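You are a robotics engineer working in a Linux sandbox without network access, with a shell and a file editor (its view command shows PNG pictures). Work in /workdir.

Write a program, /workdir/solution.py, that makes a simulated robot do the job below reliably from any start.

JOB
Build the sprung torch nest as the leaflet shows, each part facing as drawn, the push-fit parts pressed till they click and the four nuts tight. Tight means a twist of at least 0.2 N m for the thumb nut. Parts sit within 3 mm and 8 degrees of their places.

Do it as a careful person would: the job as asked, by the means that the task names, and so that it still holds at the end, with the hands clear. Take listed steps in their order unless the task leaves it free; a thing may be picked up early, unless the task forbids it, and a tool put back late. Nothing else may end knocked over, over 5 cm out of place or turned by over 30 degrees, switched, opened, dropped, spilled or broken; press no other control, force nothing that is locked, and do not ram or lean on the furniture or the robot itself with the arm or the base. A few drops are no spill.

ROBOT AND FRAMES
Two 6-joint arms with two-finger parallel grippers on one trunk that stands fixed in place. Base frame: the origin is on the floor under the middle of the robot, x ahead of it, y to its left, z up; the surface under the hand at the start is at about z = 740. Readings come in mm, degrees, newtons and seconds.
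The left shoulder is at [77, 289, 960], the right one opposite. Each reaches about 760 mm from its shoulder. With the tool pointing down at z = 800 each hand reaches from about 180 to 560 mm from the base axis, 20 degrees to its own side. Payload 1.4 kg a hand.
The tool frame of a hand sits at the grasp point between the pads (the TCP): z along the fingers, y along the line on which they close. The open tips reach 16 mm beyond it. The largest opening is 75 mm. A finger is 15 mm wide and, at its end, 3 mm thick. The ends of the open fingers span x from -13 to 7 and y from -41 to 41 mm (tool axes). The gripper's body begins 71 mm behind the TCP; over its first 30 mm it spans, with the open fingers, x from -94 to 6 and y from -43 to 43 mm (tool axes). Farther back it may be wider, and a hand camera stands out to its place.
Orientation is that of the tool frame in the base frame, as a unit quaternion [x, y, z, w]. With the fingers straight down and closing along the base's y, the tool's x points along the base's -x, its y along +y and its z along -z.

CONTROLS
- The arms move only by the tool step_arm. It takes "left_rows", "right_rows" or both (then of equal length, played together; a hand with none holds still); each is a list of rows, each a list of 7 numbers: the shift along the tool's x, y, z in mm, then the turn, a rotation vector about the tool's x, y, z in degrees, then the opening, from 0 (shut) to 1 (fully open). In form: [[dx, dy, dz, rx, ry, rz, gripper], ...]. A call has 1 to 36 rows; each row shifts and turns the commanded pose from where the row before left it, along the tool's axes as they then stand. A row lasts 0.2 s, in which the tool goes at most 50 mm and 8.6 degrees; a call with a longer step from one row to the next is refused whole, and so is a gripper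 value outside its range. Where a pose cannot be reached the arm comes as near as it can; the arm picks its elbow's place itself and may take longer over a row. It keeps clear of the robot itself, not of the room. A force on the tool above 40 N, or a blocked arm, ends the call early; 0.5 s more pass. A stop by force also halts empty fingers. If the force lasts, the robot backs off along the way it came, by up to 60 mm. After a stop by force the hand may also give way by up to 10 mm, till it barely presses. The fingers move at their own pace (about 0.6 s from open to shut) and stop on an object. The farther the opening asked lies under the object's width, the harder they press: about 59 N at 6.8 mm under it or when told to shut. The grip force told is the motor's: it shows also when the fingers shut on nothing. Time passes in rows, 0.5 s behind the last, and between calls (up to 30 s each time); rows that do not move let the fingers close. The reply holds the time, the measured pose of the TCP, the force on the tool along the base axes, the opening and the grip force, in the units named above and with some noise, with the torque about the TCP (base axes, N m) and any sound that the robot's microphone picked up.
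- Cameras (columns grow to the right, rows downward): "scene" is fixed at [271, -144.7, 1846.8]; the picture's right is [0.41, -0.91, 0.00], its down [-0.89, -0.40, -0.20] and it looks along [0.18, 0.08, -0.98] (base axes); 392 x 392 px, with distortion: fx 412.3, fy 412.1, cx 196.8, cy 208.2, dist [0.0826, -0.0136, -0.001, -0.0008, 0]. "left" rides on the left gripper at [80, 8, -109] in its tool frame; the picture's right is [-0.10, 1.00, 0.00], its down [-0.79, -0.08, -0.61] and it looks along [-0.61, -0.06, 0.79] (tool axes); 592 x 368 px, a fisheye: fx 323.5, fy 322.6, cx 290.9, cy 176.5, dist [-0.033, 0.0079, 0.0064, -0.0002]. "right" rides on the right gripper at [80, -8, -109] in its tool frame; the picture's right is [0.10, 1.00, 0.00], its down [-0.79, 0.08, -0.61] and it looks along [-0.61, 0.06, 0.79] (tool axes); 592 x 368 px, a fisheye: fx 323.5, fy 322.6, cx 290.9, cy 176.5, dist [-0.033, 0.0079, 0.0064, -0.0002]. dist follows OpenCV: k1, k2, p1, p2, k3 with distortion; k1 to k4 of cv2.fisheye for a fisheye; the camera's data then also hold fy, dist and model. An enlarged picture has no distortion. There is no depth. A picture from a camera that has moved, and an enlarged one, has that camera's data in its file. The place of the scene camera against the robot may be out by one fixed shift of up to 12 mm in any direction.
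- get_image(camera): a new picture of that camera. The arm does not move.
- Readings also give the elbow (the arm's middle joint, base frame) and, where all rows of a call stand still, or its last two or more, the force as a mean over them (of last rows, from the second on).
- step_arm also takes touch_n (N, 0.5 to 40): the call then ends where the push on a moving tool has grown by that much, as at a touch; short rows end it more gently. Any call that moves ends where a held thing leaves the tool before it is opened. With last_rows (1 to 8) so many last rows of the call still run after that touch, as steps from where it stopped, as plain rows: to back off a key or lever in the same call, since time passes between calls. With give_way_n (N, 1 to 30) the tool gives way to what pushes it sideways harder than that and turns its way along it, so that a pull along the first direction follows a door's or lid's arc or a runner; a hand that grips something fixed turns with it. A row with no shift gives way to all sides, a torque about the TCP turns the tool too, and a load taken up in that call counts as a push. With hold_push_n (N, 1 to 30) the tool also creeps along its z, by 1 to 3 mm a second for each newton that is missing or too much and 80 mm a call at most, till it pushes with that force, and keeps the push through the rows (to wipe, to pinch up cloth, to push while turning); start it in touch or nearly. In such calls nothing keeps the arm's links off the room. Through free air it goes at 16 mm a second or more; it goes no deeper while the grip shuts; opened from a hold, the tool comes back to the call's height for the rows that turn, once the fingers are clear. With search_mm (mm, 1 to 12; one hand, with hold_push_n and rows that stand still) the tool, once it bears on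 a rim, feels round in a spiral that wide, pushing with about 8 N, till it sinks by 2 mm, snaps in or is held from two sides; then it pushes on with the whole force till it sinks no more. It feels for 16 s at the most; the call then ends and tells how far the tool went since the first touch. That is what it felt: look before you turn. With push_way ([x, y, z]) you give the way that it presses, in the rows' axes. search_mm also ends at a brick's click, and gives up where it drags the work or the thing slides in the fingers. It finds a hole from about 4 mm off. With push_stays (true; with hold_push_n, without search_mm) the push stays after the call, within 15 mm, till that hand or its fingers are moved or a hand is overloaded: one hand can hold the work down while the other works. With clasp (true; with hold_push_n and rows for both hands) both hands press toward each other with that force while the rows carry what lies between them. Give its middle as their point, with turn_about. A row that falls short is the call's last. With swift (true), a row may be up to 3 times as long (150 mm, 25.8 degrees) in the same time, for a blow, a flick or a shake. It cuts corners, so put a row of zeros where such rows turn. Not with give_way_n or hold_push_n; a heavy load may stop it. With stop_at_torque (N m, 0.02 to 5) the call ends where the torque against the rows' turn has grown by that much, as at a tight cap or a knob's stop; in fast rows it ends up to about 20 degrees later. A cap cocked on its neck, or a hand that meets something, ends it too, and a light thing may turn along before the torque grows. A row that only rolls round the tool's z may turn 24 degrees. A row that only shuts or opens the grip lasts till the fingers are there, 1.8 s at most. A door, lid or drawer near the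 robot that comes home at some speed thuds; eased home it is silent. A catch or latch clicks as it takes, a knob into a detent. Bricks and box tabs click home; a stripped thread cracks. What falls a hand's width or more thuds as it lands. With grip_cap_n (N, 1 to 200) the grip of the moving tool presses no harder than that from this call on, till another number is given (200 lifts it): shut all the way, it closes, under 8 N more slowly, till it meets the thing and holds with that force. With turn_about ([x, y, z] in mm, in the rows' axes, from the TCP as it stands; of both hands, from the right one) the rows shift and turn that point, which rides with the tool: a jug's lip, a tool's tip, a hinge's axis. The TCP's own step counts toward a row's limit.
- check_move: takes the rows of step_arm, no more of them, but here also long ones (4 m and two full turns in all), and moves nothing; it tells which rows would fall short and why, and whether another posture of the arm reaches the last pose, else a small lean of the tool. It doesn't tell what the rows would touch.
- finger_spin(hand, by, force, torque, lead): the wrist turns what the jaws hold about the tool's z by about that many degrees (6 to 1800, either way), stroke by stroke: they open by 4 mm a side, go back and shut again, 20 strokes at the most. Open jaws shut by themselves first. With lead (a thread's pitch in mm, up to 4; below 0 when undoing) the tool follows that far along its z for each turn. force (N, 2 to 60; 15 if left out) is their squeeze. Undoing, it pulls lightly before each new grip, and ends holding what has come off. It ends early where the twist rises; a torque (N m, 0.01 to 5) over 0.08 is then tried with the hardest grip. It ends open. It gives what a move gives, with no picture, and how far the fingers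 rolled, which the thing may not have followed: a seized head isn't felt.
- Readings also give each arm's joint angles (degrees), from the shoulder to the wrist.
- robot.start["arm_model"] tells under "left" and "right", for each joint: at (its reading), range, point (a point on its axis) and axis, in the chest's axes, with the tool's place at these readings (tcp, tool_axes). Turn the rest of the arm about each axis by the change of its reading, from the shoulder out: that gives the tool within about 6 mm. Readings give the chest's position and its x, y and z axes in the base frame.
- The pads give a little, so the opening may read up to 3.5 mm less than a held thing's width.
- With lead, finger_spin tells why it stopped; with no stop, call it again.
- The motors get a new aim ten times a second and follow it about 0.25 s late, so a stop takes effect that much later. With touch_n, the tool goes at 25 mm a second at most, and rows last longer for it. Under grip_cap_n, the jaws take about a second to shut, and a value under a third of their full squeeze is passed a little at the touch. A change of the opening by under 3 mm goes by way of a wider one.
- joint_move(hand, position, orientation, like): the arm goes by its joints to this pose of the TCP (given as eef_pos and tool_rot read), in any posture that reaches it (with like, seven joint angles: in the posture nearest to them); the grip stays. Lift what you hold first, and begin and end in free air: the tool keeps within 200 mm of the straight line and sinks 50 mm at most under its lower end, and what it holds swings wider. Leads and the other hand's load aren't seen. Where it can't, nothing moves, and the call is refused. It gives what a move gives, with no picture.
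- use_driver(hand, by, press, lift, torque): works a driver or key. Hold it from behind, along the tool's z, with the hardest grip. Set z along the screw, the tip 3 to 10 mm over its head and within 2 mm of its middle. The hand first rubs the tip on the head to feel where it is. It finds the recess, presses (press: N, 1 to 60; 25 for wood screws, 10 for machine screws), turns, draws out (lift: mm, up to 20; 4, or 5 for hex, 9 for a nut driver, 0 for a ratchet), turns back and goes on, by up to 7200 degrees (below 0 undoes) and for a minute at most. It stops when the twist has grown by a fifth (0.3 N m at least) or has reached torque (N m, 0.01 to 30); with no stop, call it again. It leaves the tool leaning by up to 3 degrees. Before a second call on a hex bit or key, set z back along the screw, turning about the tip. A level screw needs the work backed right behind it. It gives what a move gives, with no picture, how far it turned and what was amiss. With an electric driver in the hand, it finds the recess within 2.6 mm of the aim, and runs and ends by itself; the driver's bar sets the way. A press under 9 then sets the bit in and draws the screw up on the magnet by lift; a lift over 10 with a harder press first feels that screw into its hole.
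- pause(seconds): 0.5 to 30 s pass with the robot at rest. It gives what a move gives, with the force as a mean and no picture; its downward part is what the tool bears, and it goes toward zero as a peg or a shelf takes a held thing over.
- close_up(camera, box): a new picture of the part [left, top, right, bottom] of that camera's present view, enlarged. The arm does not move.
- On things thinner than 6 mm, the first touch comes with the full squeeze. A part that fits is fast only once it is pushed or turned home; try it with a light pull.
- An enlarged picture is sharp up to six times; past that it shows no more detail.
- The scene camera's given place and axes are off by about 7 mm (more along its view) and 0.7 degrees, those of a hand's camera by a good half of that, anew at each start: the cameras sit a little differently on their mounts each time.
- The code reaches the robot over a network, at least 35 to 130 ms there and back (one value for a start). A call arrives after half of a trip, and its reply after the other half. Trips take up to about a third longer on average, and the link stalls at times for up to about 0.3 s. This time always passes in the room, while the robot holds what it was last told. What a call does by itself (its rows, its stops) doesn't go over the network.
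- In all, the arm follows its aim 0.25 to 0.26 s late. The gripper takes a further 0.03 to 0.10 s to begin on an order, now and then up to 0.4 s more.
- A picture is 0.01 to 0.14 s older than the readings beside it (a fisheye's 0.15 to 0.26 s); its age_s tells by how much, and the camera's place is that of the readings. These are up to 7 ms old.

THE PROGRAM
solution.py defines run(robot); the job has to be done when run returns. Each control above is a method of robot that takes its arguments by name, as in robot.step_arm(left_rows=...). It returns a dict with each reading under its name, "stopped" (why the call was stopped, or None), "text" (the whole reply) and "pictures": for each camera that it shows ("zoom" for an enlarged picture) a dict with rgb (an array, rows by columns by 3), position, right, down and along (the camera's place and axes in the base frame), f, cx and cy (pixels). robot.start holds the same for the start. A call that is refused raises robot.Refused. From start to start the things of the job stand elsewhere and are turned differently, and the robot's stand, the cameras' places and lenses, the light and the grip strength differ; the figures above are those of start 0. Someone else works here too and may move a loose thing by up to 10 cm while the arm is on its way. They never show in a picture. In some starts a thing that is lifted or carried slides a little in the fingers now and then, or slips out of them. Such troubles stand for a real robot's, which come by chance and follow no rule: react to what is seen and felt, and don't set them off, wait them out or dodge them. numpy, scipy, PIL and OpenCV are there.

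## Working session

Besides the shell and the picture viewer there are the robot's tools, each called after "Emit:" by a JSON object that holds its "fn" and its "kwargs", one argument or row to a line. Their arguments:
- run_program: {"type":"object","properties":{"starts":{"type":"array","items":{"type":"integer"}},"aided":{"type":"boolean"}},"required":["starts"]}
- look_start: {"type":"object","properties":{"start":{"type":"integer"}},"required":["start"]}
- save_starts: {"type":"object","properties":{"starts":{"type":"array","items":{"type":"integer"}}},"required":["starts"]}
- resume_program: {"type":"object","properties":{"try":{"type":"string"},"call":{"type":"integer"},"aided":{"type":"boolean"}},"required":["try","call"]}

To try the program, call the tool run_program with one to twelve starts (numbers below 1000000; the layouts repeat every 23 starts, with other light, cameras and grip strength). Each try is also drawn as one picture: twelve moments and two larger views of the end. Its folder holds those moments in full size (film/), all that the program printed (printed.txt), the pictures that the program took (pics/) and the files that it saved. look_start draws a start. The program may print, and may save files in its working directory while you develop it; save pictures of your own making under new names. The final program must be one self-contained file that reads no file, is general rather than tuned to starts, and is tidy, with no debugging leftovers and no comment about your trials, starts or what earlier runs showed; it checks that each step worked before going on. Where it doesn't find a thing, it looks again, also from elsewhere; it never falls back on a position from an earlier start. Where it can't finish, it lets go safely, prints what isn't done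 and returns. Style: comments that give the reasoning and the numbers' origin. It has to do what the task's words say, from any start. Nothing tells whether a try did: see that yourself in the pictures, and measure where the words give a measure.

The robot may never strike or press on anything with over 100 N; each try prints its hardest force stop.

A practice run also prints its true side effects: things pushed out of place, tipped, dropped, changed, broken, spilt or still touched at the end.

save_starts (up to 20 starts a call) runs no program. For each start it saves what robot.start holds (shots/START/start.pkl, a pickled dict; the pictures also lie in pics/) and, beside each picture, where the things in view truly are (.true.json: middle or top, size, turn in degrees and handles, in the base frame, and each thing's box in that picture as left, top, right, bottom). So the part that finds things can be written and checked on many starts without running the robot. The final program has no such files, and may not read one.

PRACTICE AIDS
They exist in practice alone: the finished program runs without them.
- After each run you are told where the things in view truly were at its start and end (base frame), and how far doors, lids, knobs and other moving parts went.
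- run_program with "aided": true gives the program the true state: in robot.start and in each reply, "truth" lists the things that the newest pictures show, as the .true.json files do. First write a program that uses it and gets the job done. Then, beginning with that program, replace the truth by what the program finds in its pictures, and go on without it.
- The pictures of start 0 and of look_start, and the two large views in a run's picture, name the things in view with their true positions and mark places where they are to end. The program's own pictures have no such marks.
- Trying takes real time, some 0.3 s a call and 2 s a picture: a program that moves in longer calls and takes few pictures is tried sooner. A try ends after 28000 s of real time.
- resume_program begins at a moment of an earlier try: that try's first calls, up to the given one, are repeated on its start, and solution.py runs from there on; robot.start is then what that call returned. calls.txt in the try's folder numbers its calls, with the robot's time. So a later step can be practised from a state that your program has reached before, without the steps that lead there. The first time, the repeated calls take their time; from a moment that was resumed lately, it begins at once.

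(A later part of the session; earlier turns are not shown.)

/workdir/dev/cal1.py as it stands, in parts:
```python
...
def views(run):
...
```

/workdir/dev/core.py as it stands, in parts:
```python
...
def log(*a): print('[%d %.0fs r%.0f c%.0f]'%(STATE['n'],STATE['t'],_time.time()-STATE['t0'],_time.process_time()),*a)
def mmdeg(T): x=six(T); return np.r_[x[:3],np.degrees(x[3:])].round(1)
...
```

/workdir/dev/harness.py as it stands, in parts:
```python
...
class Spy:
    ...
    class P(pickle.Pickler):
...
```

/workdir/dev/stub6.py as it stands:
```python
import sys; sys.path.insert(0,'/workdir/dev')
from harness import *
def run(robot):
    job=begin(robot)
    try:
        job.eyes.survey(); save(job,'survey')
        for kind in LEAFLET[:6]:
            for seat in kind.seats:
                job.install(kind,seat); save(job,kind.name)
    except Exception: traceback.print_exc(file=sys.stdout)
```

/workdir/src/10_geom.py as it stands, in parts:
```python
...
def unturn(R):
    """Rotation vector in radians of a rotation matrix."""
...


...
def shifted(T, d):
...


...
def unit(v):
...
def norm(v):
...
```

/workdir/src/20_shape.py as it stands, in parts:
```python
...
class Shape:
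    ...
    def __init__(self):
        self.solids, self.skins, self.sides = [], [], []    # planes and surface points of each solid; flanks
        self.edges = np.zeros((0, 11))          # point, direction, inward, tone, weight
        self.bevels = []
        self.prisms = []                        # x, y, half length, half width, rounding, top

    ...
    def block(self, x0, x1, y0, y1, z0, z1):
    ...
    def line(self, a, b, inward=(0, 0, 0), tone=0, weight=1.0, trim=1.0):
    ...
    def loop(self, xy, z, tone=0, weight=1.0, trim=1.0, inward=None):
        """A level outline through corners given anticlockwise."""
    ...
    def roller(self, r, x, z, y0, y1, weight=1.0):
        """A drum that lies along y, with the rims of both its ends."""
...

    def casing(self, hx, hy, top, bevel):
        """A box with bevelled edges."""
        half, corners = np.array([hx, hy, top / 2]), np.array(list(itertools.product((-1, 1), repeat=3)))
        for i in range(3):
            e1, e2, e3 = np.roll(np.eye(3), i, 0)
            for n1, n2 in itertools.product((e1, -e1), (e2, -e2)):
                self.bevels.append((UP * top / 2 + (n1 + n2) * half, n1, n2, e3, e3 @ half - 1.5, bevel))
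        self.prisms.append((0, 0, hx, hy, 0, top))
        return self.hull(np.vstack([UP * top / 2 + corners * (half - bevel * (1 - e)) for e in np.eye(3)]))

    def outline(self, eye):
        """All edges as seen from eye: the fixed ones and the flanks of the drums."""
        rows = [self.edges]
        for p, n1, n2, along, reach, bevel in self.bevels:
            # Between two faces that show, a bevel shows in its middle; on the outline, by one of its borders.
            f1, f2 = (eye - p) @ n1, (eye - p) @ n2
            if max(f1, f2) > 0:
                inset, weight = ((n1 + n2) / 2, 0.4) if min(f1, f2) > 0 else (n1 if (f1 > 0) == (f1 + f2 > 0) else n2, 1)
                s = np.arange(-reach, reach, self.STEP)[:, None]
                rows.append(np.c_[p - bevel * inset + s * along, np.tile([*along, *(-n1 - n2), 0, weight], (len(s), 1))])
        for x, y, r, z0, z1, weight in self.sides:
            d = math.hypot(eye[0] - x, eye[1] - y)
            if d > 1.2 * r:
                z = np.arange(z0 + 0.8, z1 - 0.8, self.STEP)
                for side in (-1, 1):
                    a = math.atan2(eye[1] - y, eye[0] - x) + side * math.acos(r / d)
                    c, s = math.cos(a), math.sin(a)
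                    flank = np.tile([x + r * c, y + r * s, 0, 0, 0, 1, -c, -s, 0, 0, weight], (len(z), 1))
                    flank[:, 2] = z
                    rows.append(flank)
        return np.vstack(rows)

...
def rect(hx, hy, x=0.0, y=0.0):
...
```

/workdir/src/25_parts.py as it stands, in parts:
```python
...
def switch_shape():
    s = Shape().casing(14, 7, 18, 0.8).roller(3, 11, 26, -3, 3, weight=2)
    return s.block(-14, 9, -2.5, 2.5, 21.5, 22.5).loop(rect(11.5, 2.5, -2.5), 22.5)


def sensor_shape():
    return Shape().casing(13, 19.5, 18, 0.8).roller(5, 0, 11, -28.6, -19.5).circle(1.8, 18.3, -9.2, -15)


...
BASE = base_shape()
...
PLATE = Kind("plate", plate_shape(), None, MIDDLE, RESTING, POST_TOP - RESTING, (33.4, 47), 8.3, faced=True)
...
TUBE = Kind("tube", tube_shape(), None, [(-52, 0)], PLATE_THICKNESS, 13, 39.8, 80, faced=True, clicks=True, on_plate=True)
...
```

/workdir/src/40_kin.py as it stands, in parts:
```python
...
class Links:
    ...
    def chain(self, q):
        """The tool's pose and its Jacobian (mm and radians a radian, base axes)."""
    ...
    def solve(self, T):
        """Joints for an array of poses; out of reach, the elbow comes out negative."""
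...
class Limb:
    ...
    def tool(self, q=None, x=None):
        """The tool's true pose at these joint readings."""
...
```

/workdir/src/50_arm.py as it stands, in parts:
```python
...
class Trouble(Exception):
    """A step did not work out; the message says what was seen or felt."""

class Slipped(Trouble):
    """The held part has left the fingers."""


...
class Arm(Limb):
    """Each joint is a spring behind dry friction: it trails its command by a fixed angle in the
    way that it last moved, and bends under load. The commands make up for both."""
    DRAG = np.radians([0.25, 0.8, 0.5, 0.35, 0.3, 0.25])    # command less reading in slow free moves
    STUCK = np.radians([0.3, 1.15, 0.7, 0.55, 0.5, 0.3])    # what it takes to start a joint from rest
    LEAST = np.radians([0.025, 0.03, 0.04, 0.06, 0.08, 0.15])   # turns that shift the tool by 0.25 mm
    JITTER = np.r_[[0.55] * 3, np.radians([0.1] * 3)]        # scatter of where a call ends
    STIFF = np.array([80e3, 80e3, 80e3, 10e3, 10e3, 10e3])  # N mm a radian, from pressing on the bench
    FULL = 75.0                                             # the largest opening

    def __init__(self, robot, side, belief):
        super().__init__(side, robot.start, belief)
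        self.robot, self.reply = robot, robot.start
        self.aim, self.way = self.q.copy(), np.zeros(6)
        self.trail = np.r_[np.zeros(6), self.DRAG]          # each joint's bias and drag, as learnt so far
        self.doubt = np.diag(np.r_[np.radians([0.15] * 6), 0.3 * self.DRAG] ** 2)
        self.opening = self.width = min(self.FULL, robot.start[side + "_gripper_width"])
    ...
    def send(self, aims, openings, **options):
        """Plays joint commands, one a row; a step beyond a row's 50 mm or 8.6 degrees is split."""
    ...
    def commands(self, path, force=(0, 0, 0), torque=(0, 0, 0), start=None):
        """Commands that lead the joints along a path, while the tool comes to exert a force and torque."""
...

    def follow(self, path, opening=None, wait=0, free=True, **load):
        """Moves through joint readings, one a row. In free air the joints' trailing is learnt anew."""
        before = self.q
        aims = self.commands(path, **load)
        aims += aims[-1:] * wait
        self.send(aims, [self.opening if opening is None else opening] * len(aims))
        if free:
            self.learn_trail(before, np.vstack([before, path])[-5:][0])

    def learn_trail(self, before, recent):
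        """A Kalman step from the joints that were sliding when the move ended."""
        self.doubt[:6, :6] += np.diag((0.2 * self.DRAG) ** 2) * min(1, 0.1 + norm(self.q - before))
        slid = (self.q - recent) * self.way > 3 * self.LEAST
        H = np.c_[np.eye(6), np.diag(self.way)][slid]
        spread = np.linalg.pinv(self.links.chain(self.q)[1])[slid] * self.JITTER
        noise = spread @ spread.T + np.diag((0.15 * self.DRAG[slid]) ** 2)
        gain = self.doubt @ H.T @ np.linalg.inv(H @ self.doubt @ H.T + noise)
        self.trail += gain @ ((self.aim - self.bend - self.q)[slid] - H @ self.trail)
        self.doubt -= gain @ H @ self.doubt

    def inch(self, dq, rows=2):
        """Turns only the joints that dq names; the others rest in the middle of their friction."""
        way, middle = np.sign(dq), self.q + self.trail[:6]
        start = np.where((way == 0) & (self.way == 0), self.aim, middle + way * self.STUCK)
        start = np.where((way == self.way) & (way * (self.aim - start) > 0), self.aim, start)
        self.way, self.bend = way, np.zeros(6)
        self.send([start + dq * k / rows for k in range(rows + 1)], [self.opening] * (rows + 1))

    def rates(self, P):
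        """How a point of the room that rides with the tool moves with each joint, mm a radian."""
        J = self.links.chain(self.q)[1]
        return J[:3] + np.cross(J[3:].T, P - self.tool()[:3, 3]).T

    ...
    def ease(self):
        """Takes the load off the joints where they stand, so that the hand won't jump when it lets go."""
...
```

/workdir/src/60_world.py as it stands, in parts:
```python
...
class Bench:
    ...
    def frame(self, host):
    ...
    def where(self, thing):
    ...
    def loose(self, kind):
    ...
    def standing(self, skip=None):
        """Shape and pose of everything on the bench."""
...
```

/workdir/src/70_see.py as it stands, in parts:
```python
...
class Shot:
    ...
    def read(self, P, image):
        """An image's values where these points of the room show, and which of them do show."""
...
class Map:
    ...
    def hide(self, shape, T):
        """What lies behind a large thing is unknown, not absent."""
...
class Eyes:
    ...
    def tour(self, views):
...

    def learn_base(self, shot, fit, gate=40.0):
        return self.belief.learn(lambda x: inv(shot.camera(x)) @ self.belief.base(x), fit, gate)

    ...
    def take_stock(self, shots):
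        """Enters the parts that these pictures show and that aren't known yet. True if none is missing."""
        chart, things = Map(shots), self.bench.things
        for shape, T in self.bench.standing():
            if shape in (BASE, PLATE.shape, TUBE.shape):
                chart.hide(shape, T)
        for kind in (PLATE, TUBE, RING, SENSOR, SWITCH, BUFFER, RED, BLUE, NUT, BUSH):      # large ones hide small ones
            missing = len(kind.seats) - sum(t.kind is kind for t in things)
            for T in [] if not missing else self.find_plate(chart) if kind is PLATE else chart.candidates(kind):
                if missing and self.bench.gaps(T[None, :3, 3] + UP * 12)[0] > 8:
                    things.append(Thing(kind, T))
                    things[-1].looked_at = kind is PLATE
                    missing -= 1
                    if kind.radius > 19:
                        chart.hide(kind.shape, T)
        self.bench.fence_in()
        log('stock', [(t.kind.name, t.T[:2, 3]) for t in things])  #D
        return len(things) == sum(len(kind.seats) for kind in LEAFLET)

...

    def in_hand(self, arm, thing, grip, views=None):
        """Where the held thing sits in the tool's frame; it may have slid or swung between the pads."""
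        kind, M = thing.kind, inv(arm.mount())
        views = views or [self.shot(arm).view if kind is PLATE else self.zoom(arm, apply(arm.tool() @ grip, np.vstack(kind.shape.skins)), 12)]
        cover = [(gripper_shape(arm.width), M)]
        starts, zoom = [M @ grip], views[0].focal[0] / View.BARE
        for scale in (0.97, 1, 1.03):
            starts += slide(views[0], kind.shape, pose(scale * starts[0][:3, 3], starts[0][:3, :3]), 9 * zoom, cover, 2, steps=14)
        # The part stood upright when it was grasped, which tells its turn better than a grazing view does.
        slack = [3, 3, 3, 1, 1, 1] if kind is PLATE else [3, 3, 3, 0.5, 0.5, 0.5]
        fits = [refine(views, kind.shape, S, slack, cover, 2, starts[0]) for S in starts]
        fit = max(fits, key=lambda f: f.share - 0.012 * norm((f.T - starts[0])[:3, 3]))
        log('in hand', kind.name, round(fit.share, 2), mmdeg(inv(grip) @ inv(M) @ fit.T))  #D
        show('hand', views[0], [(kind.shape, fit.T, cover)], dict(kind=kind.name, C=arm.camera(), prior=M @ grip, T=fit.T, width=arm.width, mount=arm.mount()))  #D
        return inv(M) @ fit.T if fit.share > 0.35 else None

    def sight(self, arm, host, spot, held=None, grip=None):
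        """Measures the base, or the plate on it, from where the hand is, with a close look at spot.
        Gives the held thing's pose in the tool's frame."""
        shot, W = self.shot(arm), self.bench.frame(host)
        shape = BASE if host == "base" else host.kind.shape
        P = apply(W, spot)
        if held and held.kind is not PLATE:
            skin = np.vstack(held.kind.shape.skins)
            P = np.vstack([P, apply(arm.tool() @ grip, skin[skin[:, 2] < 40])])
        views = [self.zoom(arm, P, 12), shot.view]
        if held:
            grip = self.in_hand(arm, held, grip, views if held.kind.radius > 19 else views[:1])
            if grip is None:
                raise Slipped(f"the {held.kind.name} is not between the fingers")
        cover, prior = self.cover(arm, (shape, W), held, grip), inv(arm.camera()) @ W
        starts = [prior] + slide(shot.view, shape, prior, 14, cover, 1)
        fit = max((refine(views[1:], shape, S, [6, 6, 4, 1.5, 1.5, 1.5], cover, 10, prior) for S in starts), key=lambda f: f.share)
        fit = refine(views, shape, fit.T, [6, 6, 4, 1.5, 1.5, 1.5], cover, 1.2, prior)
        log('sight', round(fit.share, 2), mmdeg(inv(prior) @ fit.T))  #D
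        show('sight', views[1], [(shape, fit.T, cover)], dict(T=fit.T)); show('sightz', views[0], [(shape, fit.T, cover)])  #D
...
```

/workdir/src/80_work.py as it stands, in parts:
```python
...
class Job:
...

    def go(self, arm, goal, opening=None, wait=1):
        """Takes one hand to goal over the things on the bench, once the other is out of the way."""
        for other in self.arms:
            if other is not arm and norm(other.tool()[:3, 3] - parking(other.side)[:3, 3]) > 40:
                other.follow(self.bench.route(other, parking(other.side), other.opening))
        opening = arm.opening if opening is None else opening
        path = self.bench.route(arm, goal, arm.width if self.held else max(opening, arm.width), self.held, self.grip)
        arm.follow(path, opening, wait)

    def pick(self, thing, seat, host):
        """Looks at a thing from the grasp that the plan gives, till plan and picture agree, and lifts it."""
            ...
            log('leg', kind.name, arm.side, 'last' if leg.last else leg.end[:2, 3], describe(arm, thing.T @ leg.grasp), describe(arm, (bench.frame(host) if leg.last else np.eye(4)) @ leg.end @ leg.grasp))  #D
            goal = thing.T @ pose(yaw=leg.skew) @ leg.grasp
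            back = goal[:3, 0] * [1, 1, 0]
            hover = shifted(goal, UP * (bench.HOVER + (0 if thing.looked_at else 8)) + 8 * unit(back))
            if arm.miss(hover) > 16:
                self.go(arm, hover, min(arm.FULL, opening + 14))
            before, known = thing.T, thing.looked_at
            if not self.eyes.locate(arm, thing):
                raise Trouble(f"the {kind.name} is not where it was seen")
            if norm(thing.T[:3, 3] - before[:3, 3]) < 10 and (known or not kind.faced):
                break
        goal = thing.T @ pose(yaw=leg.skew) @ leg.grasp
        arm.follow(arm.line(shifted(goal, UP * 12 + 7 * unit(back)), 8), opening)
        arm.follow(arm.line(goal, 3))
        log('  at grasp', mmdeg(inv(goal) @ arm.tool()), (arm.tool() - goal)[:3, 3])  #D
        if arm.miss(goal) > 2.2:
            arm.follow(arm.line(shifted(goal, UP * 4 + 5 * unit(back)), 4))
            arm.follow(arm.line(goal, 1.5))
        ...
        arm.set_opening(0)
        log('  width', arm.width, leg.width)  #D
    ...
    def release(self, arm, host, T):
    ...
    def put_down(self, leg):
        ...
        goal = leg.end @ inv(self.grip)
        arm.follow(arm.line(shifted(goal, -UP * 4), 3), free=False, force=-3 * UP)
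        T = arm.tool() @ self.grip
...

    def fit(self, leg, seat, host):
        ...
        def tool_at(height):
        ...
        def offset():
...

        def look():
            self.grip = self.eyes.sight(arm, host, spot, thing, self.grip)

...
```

```bash
cd /workdir; python3 - <<'E'
p='src/20_shape.py'; s=open(p).read()
a=s.index("    def casing("); b=s.index("    def outline(")
s=s[:a]+'''    def casing(self, hx, hy, top):
        """A box with all its edges; highlights blur those of its top."""
        self.block(-hx, hx, -hy, hy, 0, top).loop(rect(hx, hy), top, trim=1.5, weight=0.6)
        for x, y in rect(hx, hy):
            self.line((x, y, 0), (x, y, top), trim=1.5)
        return self.loop(rect(hx, hy), 0, trim=1.5)

'''+s[b:]
a=s.index("        for p, n1, n2, along, reach, bevel"); b=s.index("        for x, y, r, z0, z1, weight in self.sides:")
s=s[:a]+s[b:]
s=s.replace("        self.bevels = []\n","")
open(p,'w').write(s)
p='src/25_parts.py'; s=open(p).read()
s=s.replace("casing(14, 7, 18, 0.8).roller(3, 11","casing(14, 7, 18).roller(3.12, 11").replace("casing(13, 19.5, 18, 0.8)","casing(13, 19.5, 18)")
s=s.replace("21.5, 22.5).loop(rect(11.5, 2.5, -2.5), 22.5)","21.5, 22.6).loop(rect(11.5, 2.5, -2.5), 22.6)")
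open(p,'w').write(s)

p='src/50_arm.py'; s=open(p).read()
s=s.replace("    STUCK = np.radians([0.3, 1.15, 0.7, 0.55, 0.5, 0.3])    # what it takes to start a joint from rest\n","")
s=s.replace("    FULL = 75.0 ","    FINE = [1, 3, 4]                                        # shoulder and wrist; the elbow moves in jerks of 4 mm\n    FULL = 75.0 ")
a=s.index("    def follow("); b=s.index("    def learn_trail(")
s=s[:a]+'''    def follow(self, path, opening=None, **load):
        """Moves through joint readings, one a row, while pressing on something."""
        aims = self.commands(path, **load)
        self.send(aims, [self.opening if opening is None else opening] * len(aims))

    def glide(self, path, opening=None):
        """The same in free air, where the joints' trailing is learnt anew. They are left in the middle
        of their friction, so that none of them lets go later."""
        before, aims = self.q, self.commands(path)
        aims += [aims[-1], aims[-1], path[-1] + self.trail[:6]]
        self.send(aims, [self.opening if opening is None else opening] * len(aims))
        self.learn_trail(aims[-2], before, np.vstack([before, path])[-5:][0])
        self.way = np.zeros(6)

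'''+s[b:]
s=s.replace("def learn_trail(self, before, recent):","def learn_trail(self, aim, before, recent):").replace("(self.aim - self.bend - self.q)[slid]","(aim - self.q)[slid]")
a=s.index("    def inch("); b=s.index("    def rates(")
s=s[:a]+'''    def creep(self, turns, forces):
        """Turns only the fine joints, from where they stand, while pressing down with these forces.
        A joint that has been still for three rows rests in the middle of its friction."""
        steps = np.zeros((len(turns), 6))
        steps[:, self.FINE] = turns
        moves = np.sign(np.diff(steps, axis=0, prepend=0))
        for k in (1, 2):
            moves[1:] = np.where(moves[1:] == 0, moves[:-1], moves[1:])
        bends = -np.outer(forces, self.links.chain(self.q)[1][2] / self.STIFF)
        self.way, self.bend = moves[-1], bends[-1]
        self.send(self.q + steps + self.trail[:6] + moves * self.trail[6:] + bends, [self.opening] * len(steps))

    def peck(self, P, mouth, sway, force):
        """Sets the point P down just short of mouth, wipes it outward with about 1 N and a sway to
        both sides, so that it drops in where it passes the mouth, and presses it on with force."""
        rates, out = self.rates(P)[:, self.FINE], unit((P - self.links.foot) * [1, 1, 0])
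        down = np.array([-1 / rates[2, 0], 0, 0])           # a millimetre of the shoulder's arc
        land = np.linalg.solve(rates, mouth - 1.5 * out - P)
        clear = min(land[0] / down[0], P[2] - mouth[2])
        lift = max(5, 4 - clear) if clear < 2.5 else 0
        aimed, borne = land * [0, 1, 1] - lift * down, land + 4 * down
        turns = [*np.linspace(0 * down, -lift * down, 4)[[1, 2, 3, 3] if lift else []]]
        turns += [*np.linspace(-lift * down, aimed, 3)[[1, 2, 2]], *np.linspace(aimed, borne, 3 + int((borne - aimed)[0] / down[0] / 2.2))[1:]]
        k = np.arange(1, 29)[:, None]
        wipe = out * 3 * np.minimum(k / 20, 1) + np.cross(UP, out) * sway * np.sin(k * math.pi / 4) - UP * np.maximum(k / 28, (k - 18) / 2.5)
        turns += [*(borne + np.linalg.solve(rates, wipe.T).T)]
        self.creep(turns, force * np.clip(np.arange(-len(turns), 0) / 7 + 1.2, 0, 1))

    def press(self, P, force):
        """Presses the point P down, a little along the fingers, which spares the soft wrist.
        False, with nothing done, if a joint would bend by over 8 degrees: at 10 the robot calls it blocked."""
        way = unit(0.6 * self.tool()[:3, 2] - UP)
        arm = P - self.tool()[:3, 3]
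        if np.abs(self.rates(P).T @ way * force / self.STIFF).max() > math.radians(8):
            return False
        self.follow([self.q] * 4, force=force * way, torque=np.cross(arm, force * way))
        return True

'''+s[b:]
open(p,'w').write(s)

p='src/70_see.py'; s=open(p).read()
s=s.replace('''    def in_hand(self, arm, thing, grip, views=None):
        """Where the held thing sits in the tool's frame; it may have slid or swung between the pads."""''','''    def in_hand(self, arm, thing, grip, views=None, touching=False):
        """Where the held thing sits in the tool's frame; it may have slid between the pads."""''')
s=s.replace('''        log('in hand', kind.name''','''        # A socket's edges spoil the measure of distance, so the old one stands unless the part has slid.
        ray = unit(starts[0][:3, 3])
        if touching and norm(np.cross(ray, fit.T[:3, 3])) < 1.2:
            fit.T[:3, 3] *= norm(starts[0][:3, 3]) / norm(fit.T[:3, 3])
        log('in hand', kind.name''')
s=s.replace("def sight(self, arm, host, spot, held=None, grip=None):","def sight(self, arm, host, spot, held=None, grip=None, touching=False):")
s=s.replace("views if held.kind.radius > 19 else views[:1])","views if held.kind.radius > 19 else views[:1], touching)")
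s=s.replace('''    def learn_base(self, shot''','''    def survey_again(self):
        """Finds the loose parts anew, after one of them was not where it had been."""
        shots = self.tour(self.TOUR)
        self.bench.things[:] = [t for t in self.bench.things if t.host]
        if not self.take_stock(shots):
            self.take_stock(shots + self.tour(self.DETOUR))

    def learn_base(self, shot''')
s=s.replace('''        for shape, T in self.bench.standing():
            if shape in (BASE, PLATE.shape, TUBE.shape):
                chart.hide(shape, T)
''','''        for shape, T in self.bench.standing():
            chart.hide(shape, T)
''')
open(p,'w').write(s)

p='src/80_work.py'; s=open(p).read()
s=s.replace("def go(self, arm, goal, opening=None, wait=1):","def go(self, arm, goal, opening=None):").replace("other.follow(self.bench.route","other.glide(self.bench.route").replace("arm.follow(path, opening, wait)","arm.glide(path, opening)")
s=s.replace("arm.follow(arm.line(shifted(goal, UP * 12","arm.glide(arm.line(shifted(goal, UP * 12").replace("arm.follow(arm.line(goal,","arm.glide(arm.line(goal,").replace("arm.follow(arm.line(shifted(goal, UP * 4","arm.glide(arm.line(shifted(goal, UP * 4")
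s=s.replace("free=False, ","")
s=s.replace('raise Trouble(f"the {kind.name} is not where it was seen")','raise Missing(f"the {kind.name} is not where it was seen")')
a=s.index("        def look():")
s=s[:a]+'''        def look(touching):
            self.grip = self.eyes.sight(arm, host, spot, thing, self.grip, touching)
            off = offset()
            log('  seen', mmdeg(off), 'clear', round(off[2, 3] - kind.depth, 1), arm.sounds)  #D
            return norm(off[:2, 3]), off[2, 3] - kind.depth, math.degrees(norm(unturn(off)))

        def point():
            return (arm.tool() @ self.grip)[:3, 3]

        self.go(arm, tool_at(kind.depth + 12))
        arm.sounds.clear()
        touching, pecks = False, 0
        for _ in range(14):
            aside, clear, askew = look(touching)
            if touching and aside < 3 and clear < -2.5:
                break
            if aside > 7 or askew > 2.2 or clear > 16 or clear < -2.5:
                if clear < 4:
                    arm.glide(arm.line(shifted(arm.tool(), UP * (7 - clear)), 3))
                arm.glide(arm.line(tool_at(kind.depth + 8), 2))
                touching = False
            elif touching and aside < 1.2 and pecks > 0:        # caught in the chamfer
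                log('  harder')  #D
                arm.follow(arm.line(tool_at(kind.depth - 5), 1.5), force=-7 * UP)
                pecks = -pecks
            else:
                log('  peck')  #D
                arm.peck(point(), (tool_at(kind.depth) @ self.grip)[:3, 3], (3, 2, 4)[pecks % 3], 4)
                touching, pecks = True, abs(pecks) + 1
        else:
            raise Trouble(f"the {kind.name} does not go on")
        if not arm.sounds:
            arm.follow(arm.line(tool_at(-1), 4 if kind.depth > 20 else 2), force=-3 * UP)
            log('  down', mmdeg(offset()), arm.reply[arm.side + '_wrist_force'], arm.sounds)  #D
        for force in (7, 11, 15, 19, 23) if kind.clicks else ():
            if arm.sounds or not arm.press(point(), force):
                break
            log('  pressed', force, mmdeg(offset()), arm.reply[arm.side + '_wrist_force'], arm.sounds)  #D
        arm.ease()
        look(True)
        log('  SEATED', kind.name, mmdeg(offset()), arm.sounds)  #D
        self.release(arm, host, seat.copy())
        arm.glide(arm.line(shifted(arm.tool(), UP * (kind.depth + 10)), 12))

    def install(self, kind, seat):
        host = self.plate if kind.on_plate else "base"
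        for _ in range(6):
            target = (self.bench.frame(host) @ seat)[:3, 3]
            thing = min(self.bench.loose(kind), key=lambda t: norm(t.T[:3, 3] - target))
            try:
                leg = self.pick(thing, seat, host)
            except Missing:
                self.eyes.survey_again()
                continue
            if leg.last:
                self.fit(leg, seat, host)
                if kind is PLATE:
                    self.plate = thing
                return
            self.put_down(leg)
'''
open(p,'w').write(s)
p='src/50_arm.py'; s=open(p).read()
s=s.replace('''class Slipped(Trouble):''','''class Missing(Trouble):
    """A thing is not where it was seen."""


class Slipped(Trouble):''')
open(p,'w').write(s)
E
cp dev/stub6.py solution.py; cd dev; python3 t2.py 1 | tail -3; cat > lg.sh <<'E'
#!/bin/bash
# lg.sh run [from-pattern]
grep -v "in hand\|\] sight\|surprise\|base left\|base right\|width\|  \^\|  ~\|at grasp\|stock\|first fits\|front \| \[(0\.\|\[\]$" /workdir/runs/$1/out.txt | sed 's/ r[0-9]* c[0-9]*\]/]/' | cut -c1-${2:-170}
E
chmod +x lg.sh
```

```text
sensor right True (284,-168) h90 t25 q[ 26  13 132  21 -21 -64] (565,-121) h74 t25 q[ 18  58  40  65 -20 -56] 0.1s
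ring right True (564,-342) h-90 t35 q[ 2 64 43 72 36 91] (611,-129) h-16 t35 q[21 56 47 45 21 30] 0.3s
tube right True (429,-277) h20 t25 q[  3  16 107  30  -6 -18] (513,-103) h4 t25 q[26 37 61 55 10 17] 0.1s
```

Emit:
{"fn": "run_program", "kwargs": {
  "starts": [0,1,5,11]
}}

```text
start 0: the program ran to its end; ended at 640 s after 330 calls; force stops 0; side effects: none; picture: runs/026_start0/film.png
truly, at the start (base frame, mm): nest base middle [568.0, -118.0, 779.0], turned -15.0 degrees; die spring middle [494.0, 36.0, 755.0], turned 37.0 degrees; die spring middle [428.0, 33.0, 755.0], turned 30.0 degrees; die spring middle [441.0, 253.0, 755.0], turned -19.0 degrees; die spring middle [423.0, 174.0, 755.0], turned -50.0 degrees; nest plate middle [652.0, 125.0, 751.0], turned 83.0 degrees; guide bush middle [513.0, 157.0, 748.0], turned 137.0 degrees; guide bush middle [323.0, -301.0, 748.0], turned 117.0 degrees; guide bush middle [358.0, -47.0, 748.0], turned -50.0 degrees; guide bush middle [769.0, -387.0, 748.0], turned 160.0 degrees; limit switch middle [364.0, -171.0, 755.0], turned 149.0 degrees; stop buffer middle [352.0, 53.0, 753.0], turned -92.0 degrees; stop buffer middle [562.0, 9.0, 753.0], turned -65.0 degrees; thumb nut middle [476.0, -345.0, 747.0], turned 3.0 degrees; thumb nut middle [689.0, -297.0, 747.0], turned -32.0 degrees; thumb nut middle [498.0, -293.0, 747.0], turned 167.0 degrees
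truly, at the end (base frame, mm): nest base middle [568.0, -118.0, 779.0], turned -15.0 degrees; die spring middle [660.0, -108.0, 773.0], turned -105.0 degrees; nest plate middle [568.0, -118.0, 799.0], turned -16.0 degrees; guide bush middle [513.0, 157.0, 748.0], turned 137.0 degrees; guide bush middle [323.0, -301.0, 748.0], turned 117.0 degrees; guide bush middle [481.0, -163.0, 748.0], turned -37.0 degrees; guide bush middle [769.0, -387.0, 748.0], turned 160.0 degrees; stop buffer middle [618.0, -132.0, 771.0], turned -127.0 degrees; thumb nut middle [476.0, -345.0, 747.0], turned 3.0 degrees; thumb nut middle [689.0, -297.0, 747.0], turned -32.0 degrees; thumb nut middle [498.0, -293.0, 747.0], turned 167.0 degrees; thumb nut middle [633.0, -247.0, 747.0], turned -175.0 degrees; sensor unit middle [289.0, -153.0, 749.0], turned 164.0 degrees; nest ring middle [567.0, -345.0, 749.0], turned 5.0 degrees; holder tube middle [446.0, -285.0, 796.0], turned -178.0 degrees; nest leaflet middle [834.0, -55.0, 873.0], turned -90.0 degrees

start 1: the program ran to its end; ended at 396 s after 195 calls; force stops 0; side effects: nf plate is still touched; picture: runs/026_start1/film.png
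truly, at the start (base frame, mm): nest base middle [544.0, -113.0, 779.0], turned -91.0 degrees; die spring middle [379.0, 61.0, 755.0], turned -97.0 degrees; die spring middle [646.0, -22.0, 755.0], turned -93.0 degrees; die spring middle [551.0, 169.0, 755.0], turned -172.0 degrees; die spring middle [402.0, -20.0, 755.0], turned 103.0 degrees; nest plate middle [659.0, 138.0, 751.0], turned -91.0 degrees; guide bush middle [391.0, -169.0, 748.0], turned 155.0 degrees; guide bush middle [447.0, -108.0, 748.0], turned -63.0 degrees; guide bush middle [401.0, -347.0, 748.0], turned 88.0 degrees; guide bush middle [447.0, -319.0, 748.0], turned -106.0 degrees; limit switch middle [457.0, 220.0, 755.0], turned 74.0 degrees; stop buffer middle [448.0, 123.0, 753.0], turned 162.0 degrees; stop buffer middle [455.0, 31.0, 753.0], turned 102.0 degrees; thumb nut middle [652.0, -421.0, 747.0], turned 158.0 degrees; thumb nut middle [291.0, -274.0, 747.0], turned -134.0 degrees; thumb nut middle [459.0, -259.0, 747.0], turned 179.0 degrees
truly, at the end (base frame, mm): nest base middle [543.0, -113.0, 779.0], turned -91.0 degrees; die spring middle [510.0, -27.0, 773.0], turned -117.0 degrees; die spring middle [576.0, -199.0, 773.0], turned -95.0 degrees; die spring middle [579.0, -27.0, 773.0], turned 177.0 degrees; nest plate middle [562.0, 56.0, 854.0], turned -75.0 degrees; guide bush middle [391.0, -169.0, 748.0], turned 155.0 degrees; guide bush middle [447.0, -108.0, 748.0], turned -63.0 degrees; guide bush middle [401.0, -347.0, 748.0], turned 88.0 degrees; guide bush middle [447.0, -319.0, 748.0], turned -106.0 degrees; limit switch middle [543.0, -113.0, 773.0], turned -90.0 degrees; stop buffer middle [544.0, -61.0, 771.0], turned 92.0 degrees; thumb nut middle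 [652.0, -421.0, 747.0], turned 158.0 degrees; thumb nut middle [291.0, -274.0, 747.0], turned -134.0 degrees; thumb nut middle [459.0, -259.0, 747.0], turned 179.0 degrees; thumb nut middle [527.0, -302.0, 747.0], turned 109.0 degrees; sensor unit middle [584.0, -401.0, 749.0], turned -46.0 degrees

start 5: the program ran to its end; ended at 554 s after 272 calls; force stops 0; side effects: nf plate is still touched; picture: runs/026_start5/film.png
truly, at the start (base frame, mm): nest base middle [532.0, -78.0, 779.0], turned -90.0 degrees; die spring middle [338.0, -10.0, 755.0], turned 102.0 degrees; die spring middle [533.0, 212.0, 755.0], turned -20.0 degrees; die spring middle [403.0, -183.0, 755.0], turned 40.0 degrees; die spring middle [293.0, 9.0, 755.0], turned 136.0 degrees; nest plate middle [639.0, 202.0, 751.0], turned 71.0 degrees; guide bush middle [423.0, -12.0, 748.0], turned 15.0 degrees; guide bush middle [588.0, -315.0, 748.0], turned 91.0 degrees; guide bush middle [499.0, -271.0, 748.0], turned -134.0 degrees; guide bush middle [682.0, -279.0, 748.0], turned 123.0 degrees; limit switch middle [690.0, -97.0, 755.0], turned -53.0 degrees; stop buffer middle [401.0, 49.0, 753.0], turned -160.0 degrees; stop buffer middle [465.0, 144.0, 753.0], turned -125.0 degrees; thumb nut middle [465.0, -346.0, 747.0], turned -161.0 degrees; thumb nut middle [371.0, -331.0, 747.0], turned 81.0 degrees; thumb nut middle [317.0, -242.0, 747.0], turned -136.0 degrees
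truly, at the end (base frame, mm): nest base middle [532.0, -78.0, 779.0], turned -90.0 degrees; die spring middle [499.0, 8.0, 773.0], turned 122.0 degrees; die spring middle [566.0, -164.0, 773.0], turned -20.0 degrees; die spring middle [567.0, 8.0, 773.0], turned 79.0 degrees; die spring middle [497.0, -164.0, 773.0], turned 105.0 degrees; nest plate middle [531.0, -78.0, 809.0], turned -90.0 degrees; guide bush middle [423.0, -12.0, 748.0], turned 15.0 degrees; guide bush middle [588.0, -315.0, 748.0], turned 91.0 degrees; guide bush middle [499.0, -271.0, 748.0], turned -134.0 degrees; guide bush middle [682.0, -279.0, 748.0], turned 123.0 degrees; limit switch middle [532.0, -78.0, 773.0], turned -92.0 degrees; stop buffer middle [533.0, -26.0, 771.0], turned 179.0 degrees; stop buffer middle [532.0, -130.0, 771.0], turned -146.0 degrees; thumb nut middle [465.0, -346.0, 747.0], turned -161.0 degrees; thumb nut middle [371.0, -331.0, 747.0], turned 81.0 degrees; thumb nut middle [317.0, -242.0, 747.0], turned -136.0 degrees

start 11: the program ran to its end; ended at 356 s after 176 calls; force stops 0; side effects: nf plate is still touched; picture: runs/026_start11/film.png
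truly, at the start (base frame, mm): nest base middle [551.0, -52.0, 779.0], turned -97.0 degrees; die spring middle [444.0, -208.0, 755.0], turned -159.0 degrees; die spring middle [590.0, 309.0, 755.0], turned 91.0 degrees; die spring middle [549.0, -228.0, 755.0], turned 26.0 degrees; die spring middle [412.0, 228.0, 755.0], turned 14.0 degrees; nest plate middle [668.0, 224.0, 751.0], turned -93.0 degrees; guide bush middle [416.0, -71.0, 748.0], turned -18.0 degrees; guide bush middle [614.0, -200.0, 748.0], turned 60.0 degrees; guide bush middle [420.0, -255.0, 748.0], turned -14.0 degrees; guide bush middle [596.0, -273.0, 748.0], turned 48.0 degrees; limit switch middle [538.0, 118.0, 755.0], turned 171.0 degrees; stop buffer middle [433.0, 58.0, 753.0], turned -160.0 degrees; stop buffer middle [322.0, -10.0, 753.0], turned -25.0 degrees; thumb nut middle [319.0, -251.0, 747.0], turned 79.0 degrees; thumb nut middle [368.0, -267.0, 747.0], turned -142.0 degrees; thumb nut middle [677.0, -49.0, 747.0], turned 143.0 degrees
truly, at the end (base frame, mm): nest base middle [551.0, -52.0, 779.0], turned -97.0 degrees; die spring middle [529.0, 38.0, 773.0], turned -136.0 degrees; die spring middle [575.0, -142.0, 773.0], turned -13.0 degrees; die spring middle [595.0, 29.0, 773.0], turned 39.0 degrees; die spring middle [507.0, -134.0, 773.0], turned -63.0 degrees; nest plate middle [573.0, 117.0, 846.0], turned -79.0 degrees; guide bush middle [416.0, -71.0, 748.0], turned -18.0 degrees; guide bush middle [614.0, -200.0, 748.0], turned 60.0 degrees; guide bush middle [420.0, -255.0, 748.0], turned -14.0 degrees; guide bush middle [596.0, -273.0, 748.0], turned 48.0 degrees; limit switch middle [551.0, -52.0, 773.0], turned -98.0 degrees; stop buffer middle [558.0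, 0.0, 771.0], turned -167.0 degrees; stop buffer middle [545.0, -103.0, 771.0], turned -52.0 degrees; thumb nut middle [319.0, -251.0, 747.0], turned 79.0 degrees; thumb nut middle [368.0, -267.0, 747.0], turned -142.0 degrees; thumb nut middle [677.0, -49.0, 747.0], turned 143.0 degrees
```

```bash
cd /workdir; wc -l src/*.py dev/*.py; cat dev/lg.sh; ls runs | tail -20
```

```text
    78 src/10_geom.py
   143 src/20_shape.py
   126 src/25_parts.py
   162 src/30_view.py
   159 src/40_kin.py
   173 src/50_arm.py
   203 src/60_world.py
   375 src/70_see.py
   142 src/80_work.py
    33 dev/cal1.py
    13 dev/cal2.py
    31 dev/cal3.py
    23 dev/cal4.py
    26 dev/core.py
    21 dev/data.py
    79 dev/dim1.py
    14 dev/dim2.py
    15 dev/dim3.py
    12 dev/dim4.py
    16 dev/dim5.py
    25 dev/dim6.py
    29 dev/dims.py
    30 dev/fing.py
    23 dev/harness.py
    11 dev/j1.py
     5 dev/j2.py
   107 dev/lib0.py
    16 dev/mont.py
    16 dev/plot.py
    10 dev/s1.py
    12 dev/s2.py
    27 dev/s3.py
    24 dev/s4.py
     7 dev/s5.py
    46 dev/see1.py
    34 dev/see2.py
    31 dev/see3.py
    34 dev/see4.py
    30 dev/see5.py
    10 dev/stub1.py
    10 dev/stub6.py
     6 dev/t1.py
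     7 dev/t10.py
    15 dev/t11.py
    18 dev/t12.py
     8 dev/t13.py
    23 dev/t14.py
    20 dev/t15.py
    26 dev/t2.py
    10 dev/t3.py
    10 dev/t4.py
    12 dev/t5.py
    25 dev/t6.py
    14 dev/t7.py
     5 dev/t8.py
    44 dev/t9.py
  2624 total
#!/bin/bash
# lg.sh run [from-pattern]
grep -v "in hand\|\] sight\|surprise\|base left\|base right\|width\|  \^\|  ~\|at grasp\|stock\|first fits\|front \| \[(0\.\|\[\]$" /workdir/runs/$1/out.txt | sed 's/ r[0-9]* c[0-9]*\]/]/' | cut -c1-${2:-170}
018_start1
018_start11
019_start1
020_start1
021_start0
021_start1
021_start11
022_start1
023_start1
024_start0
024_start1
024_start11
024_start5
025_start0
025_start11
025_start5
026_start0
026_start1
026_start11
026_start5
```

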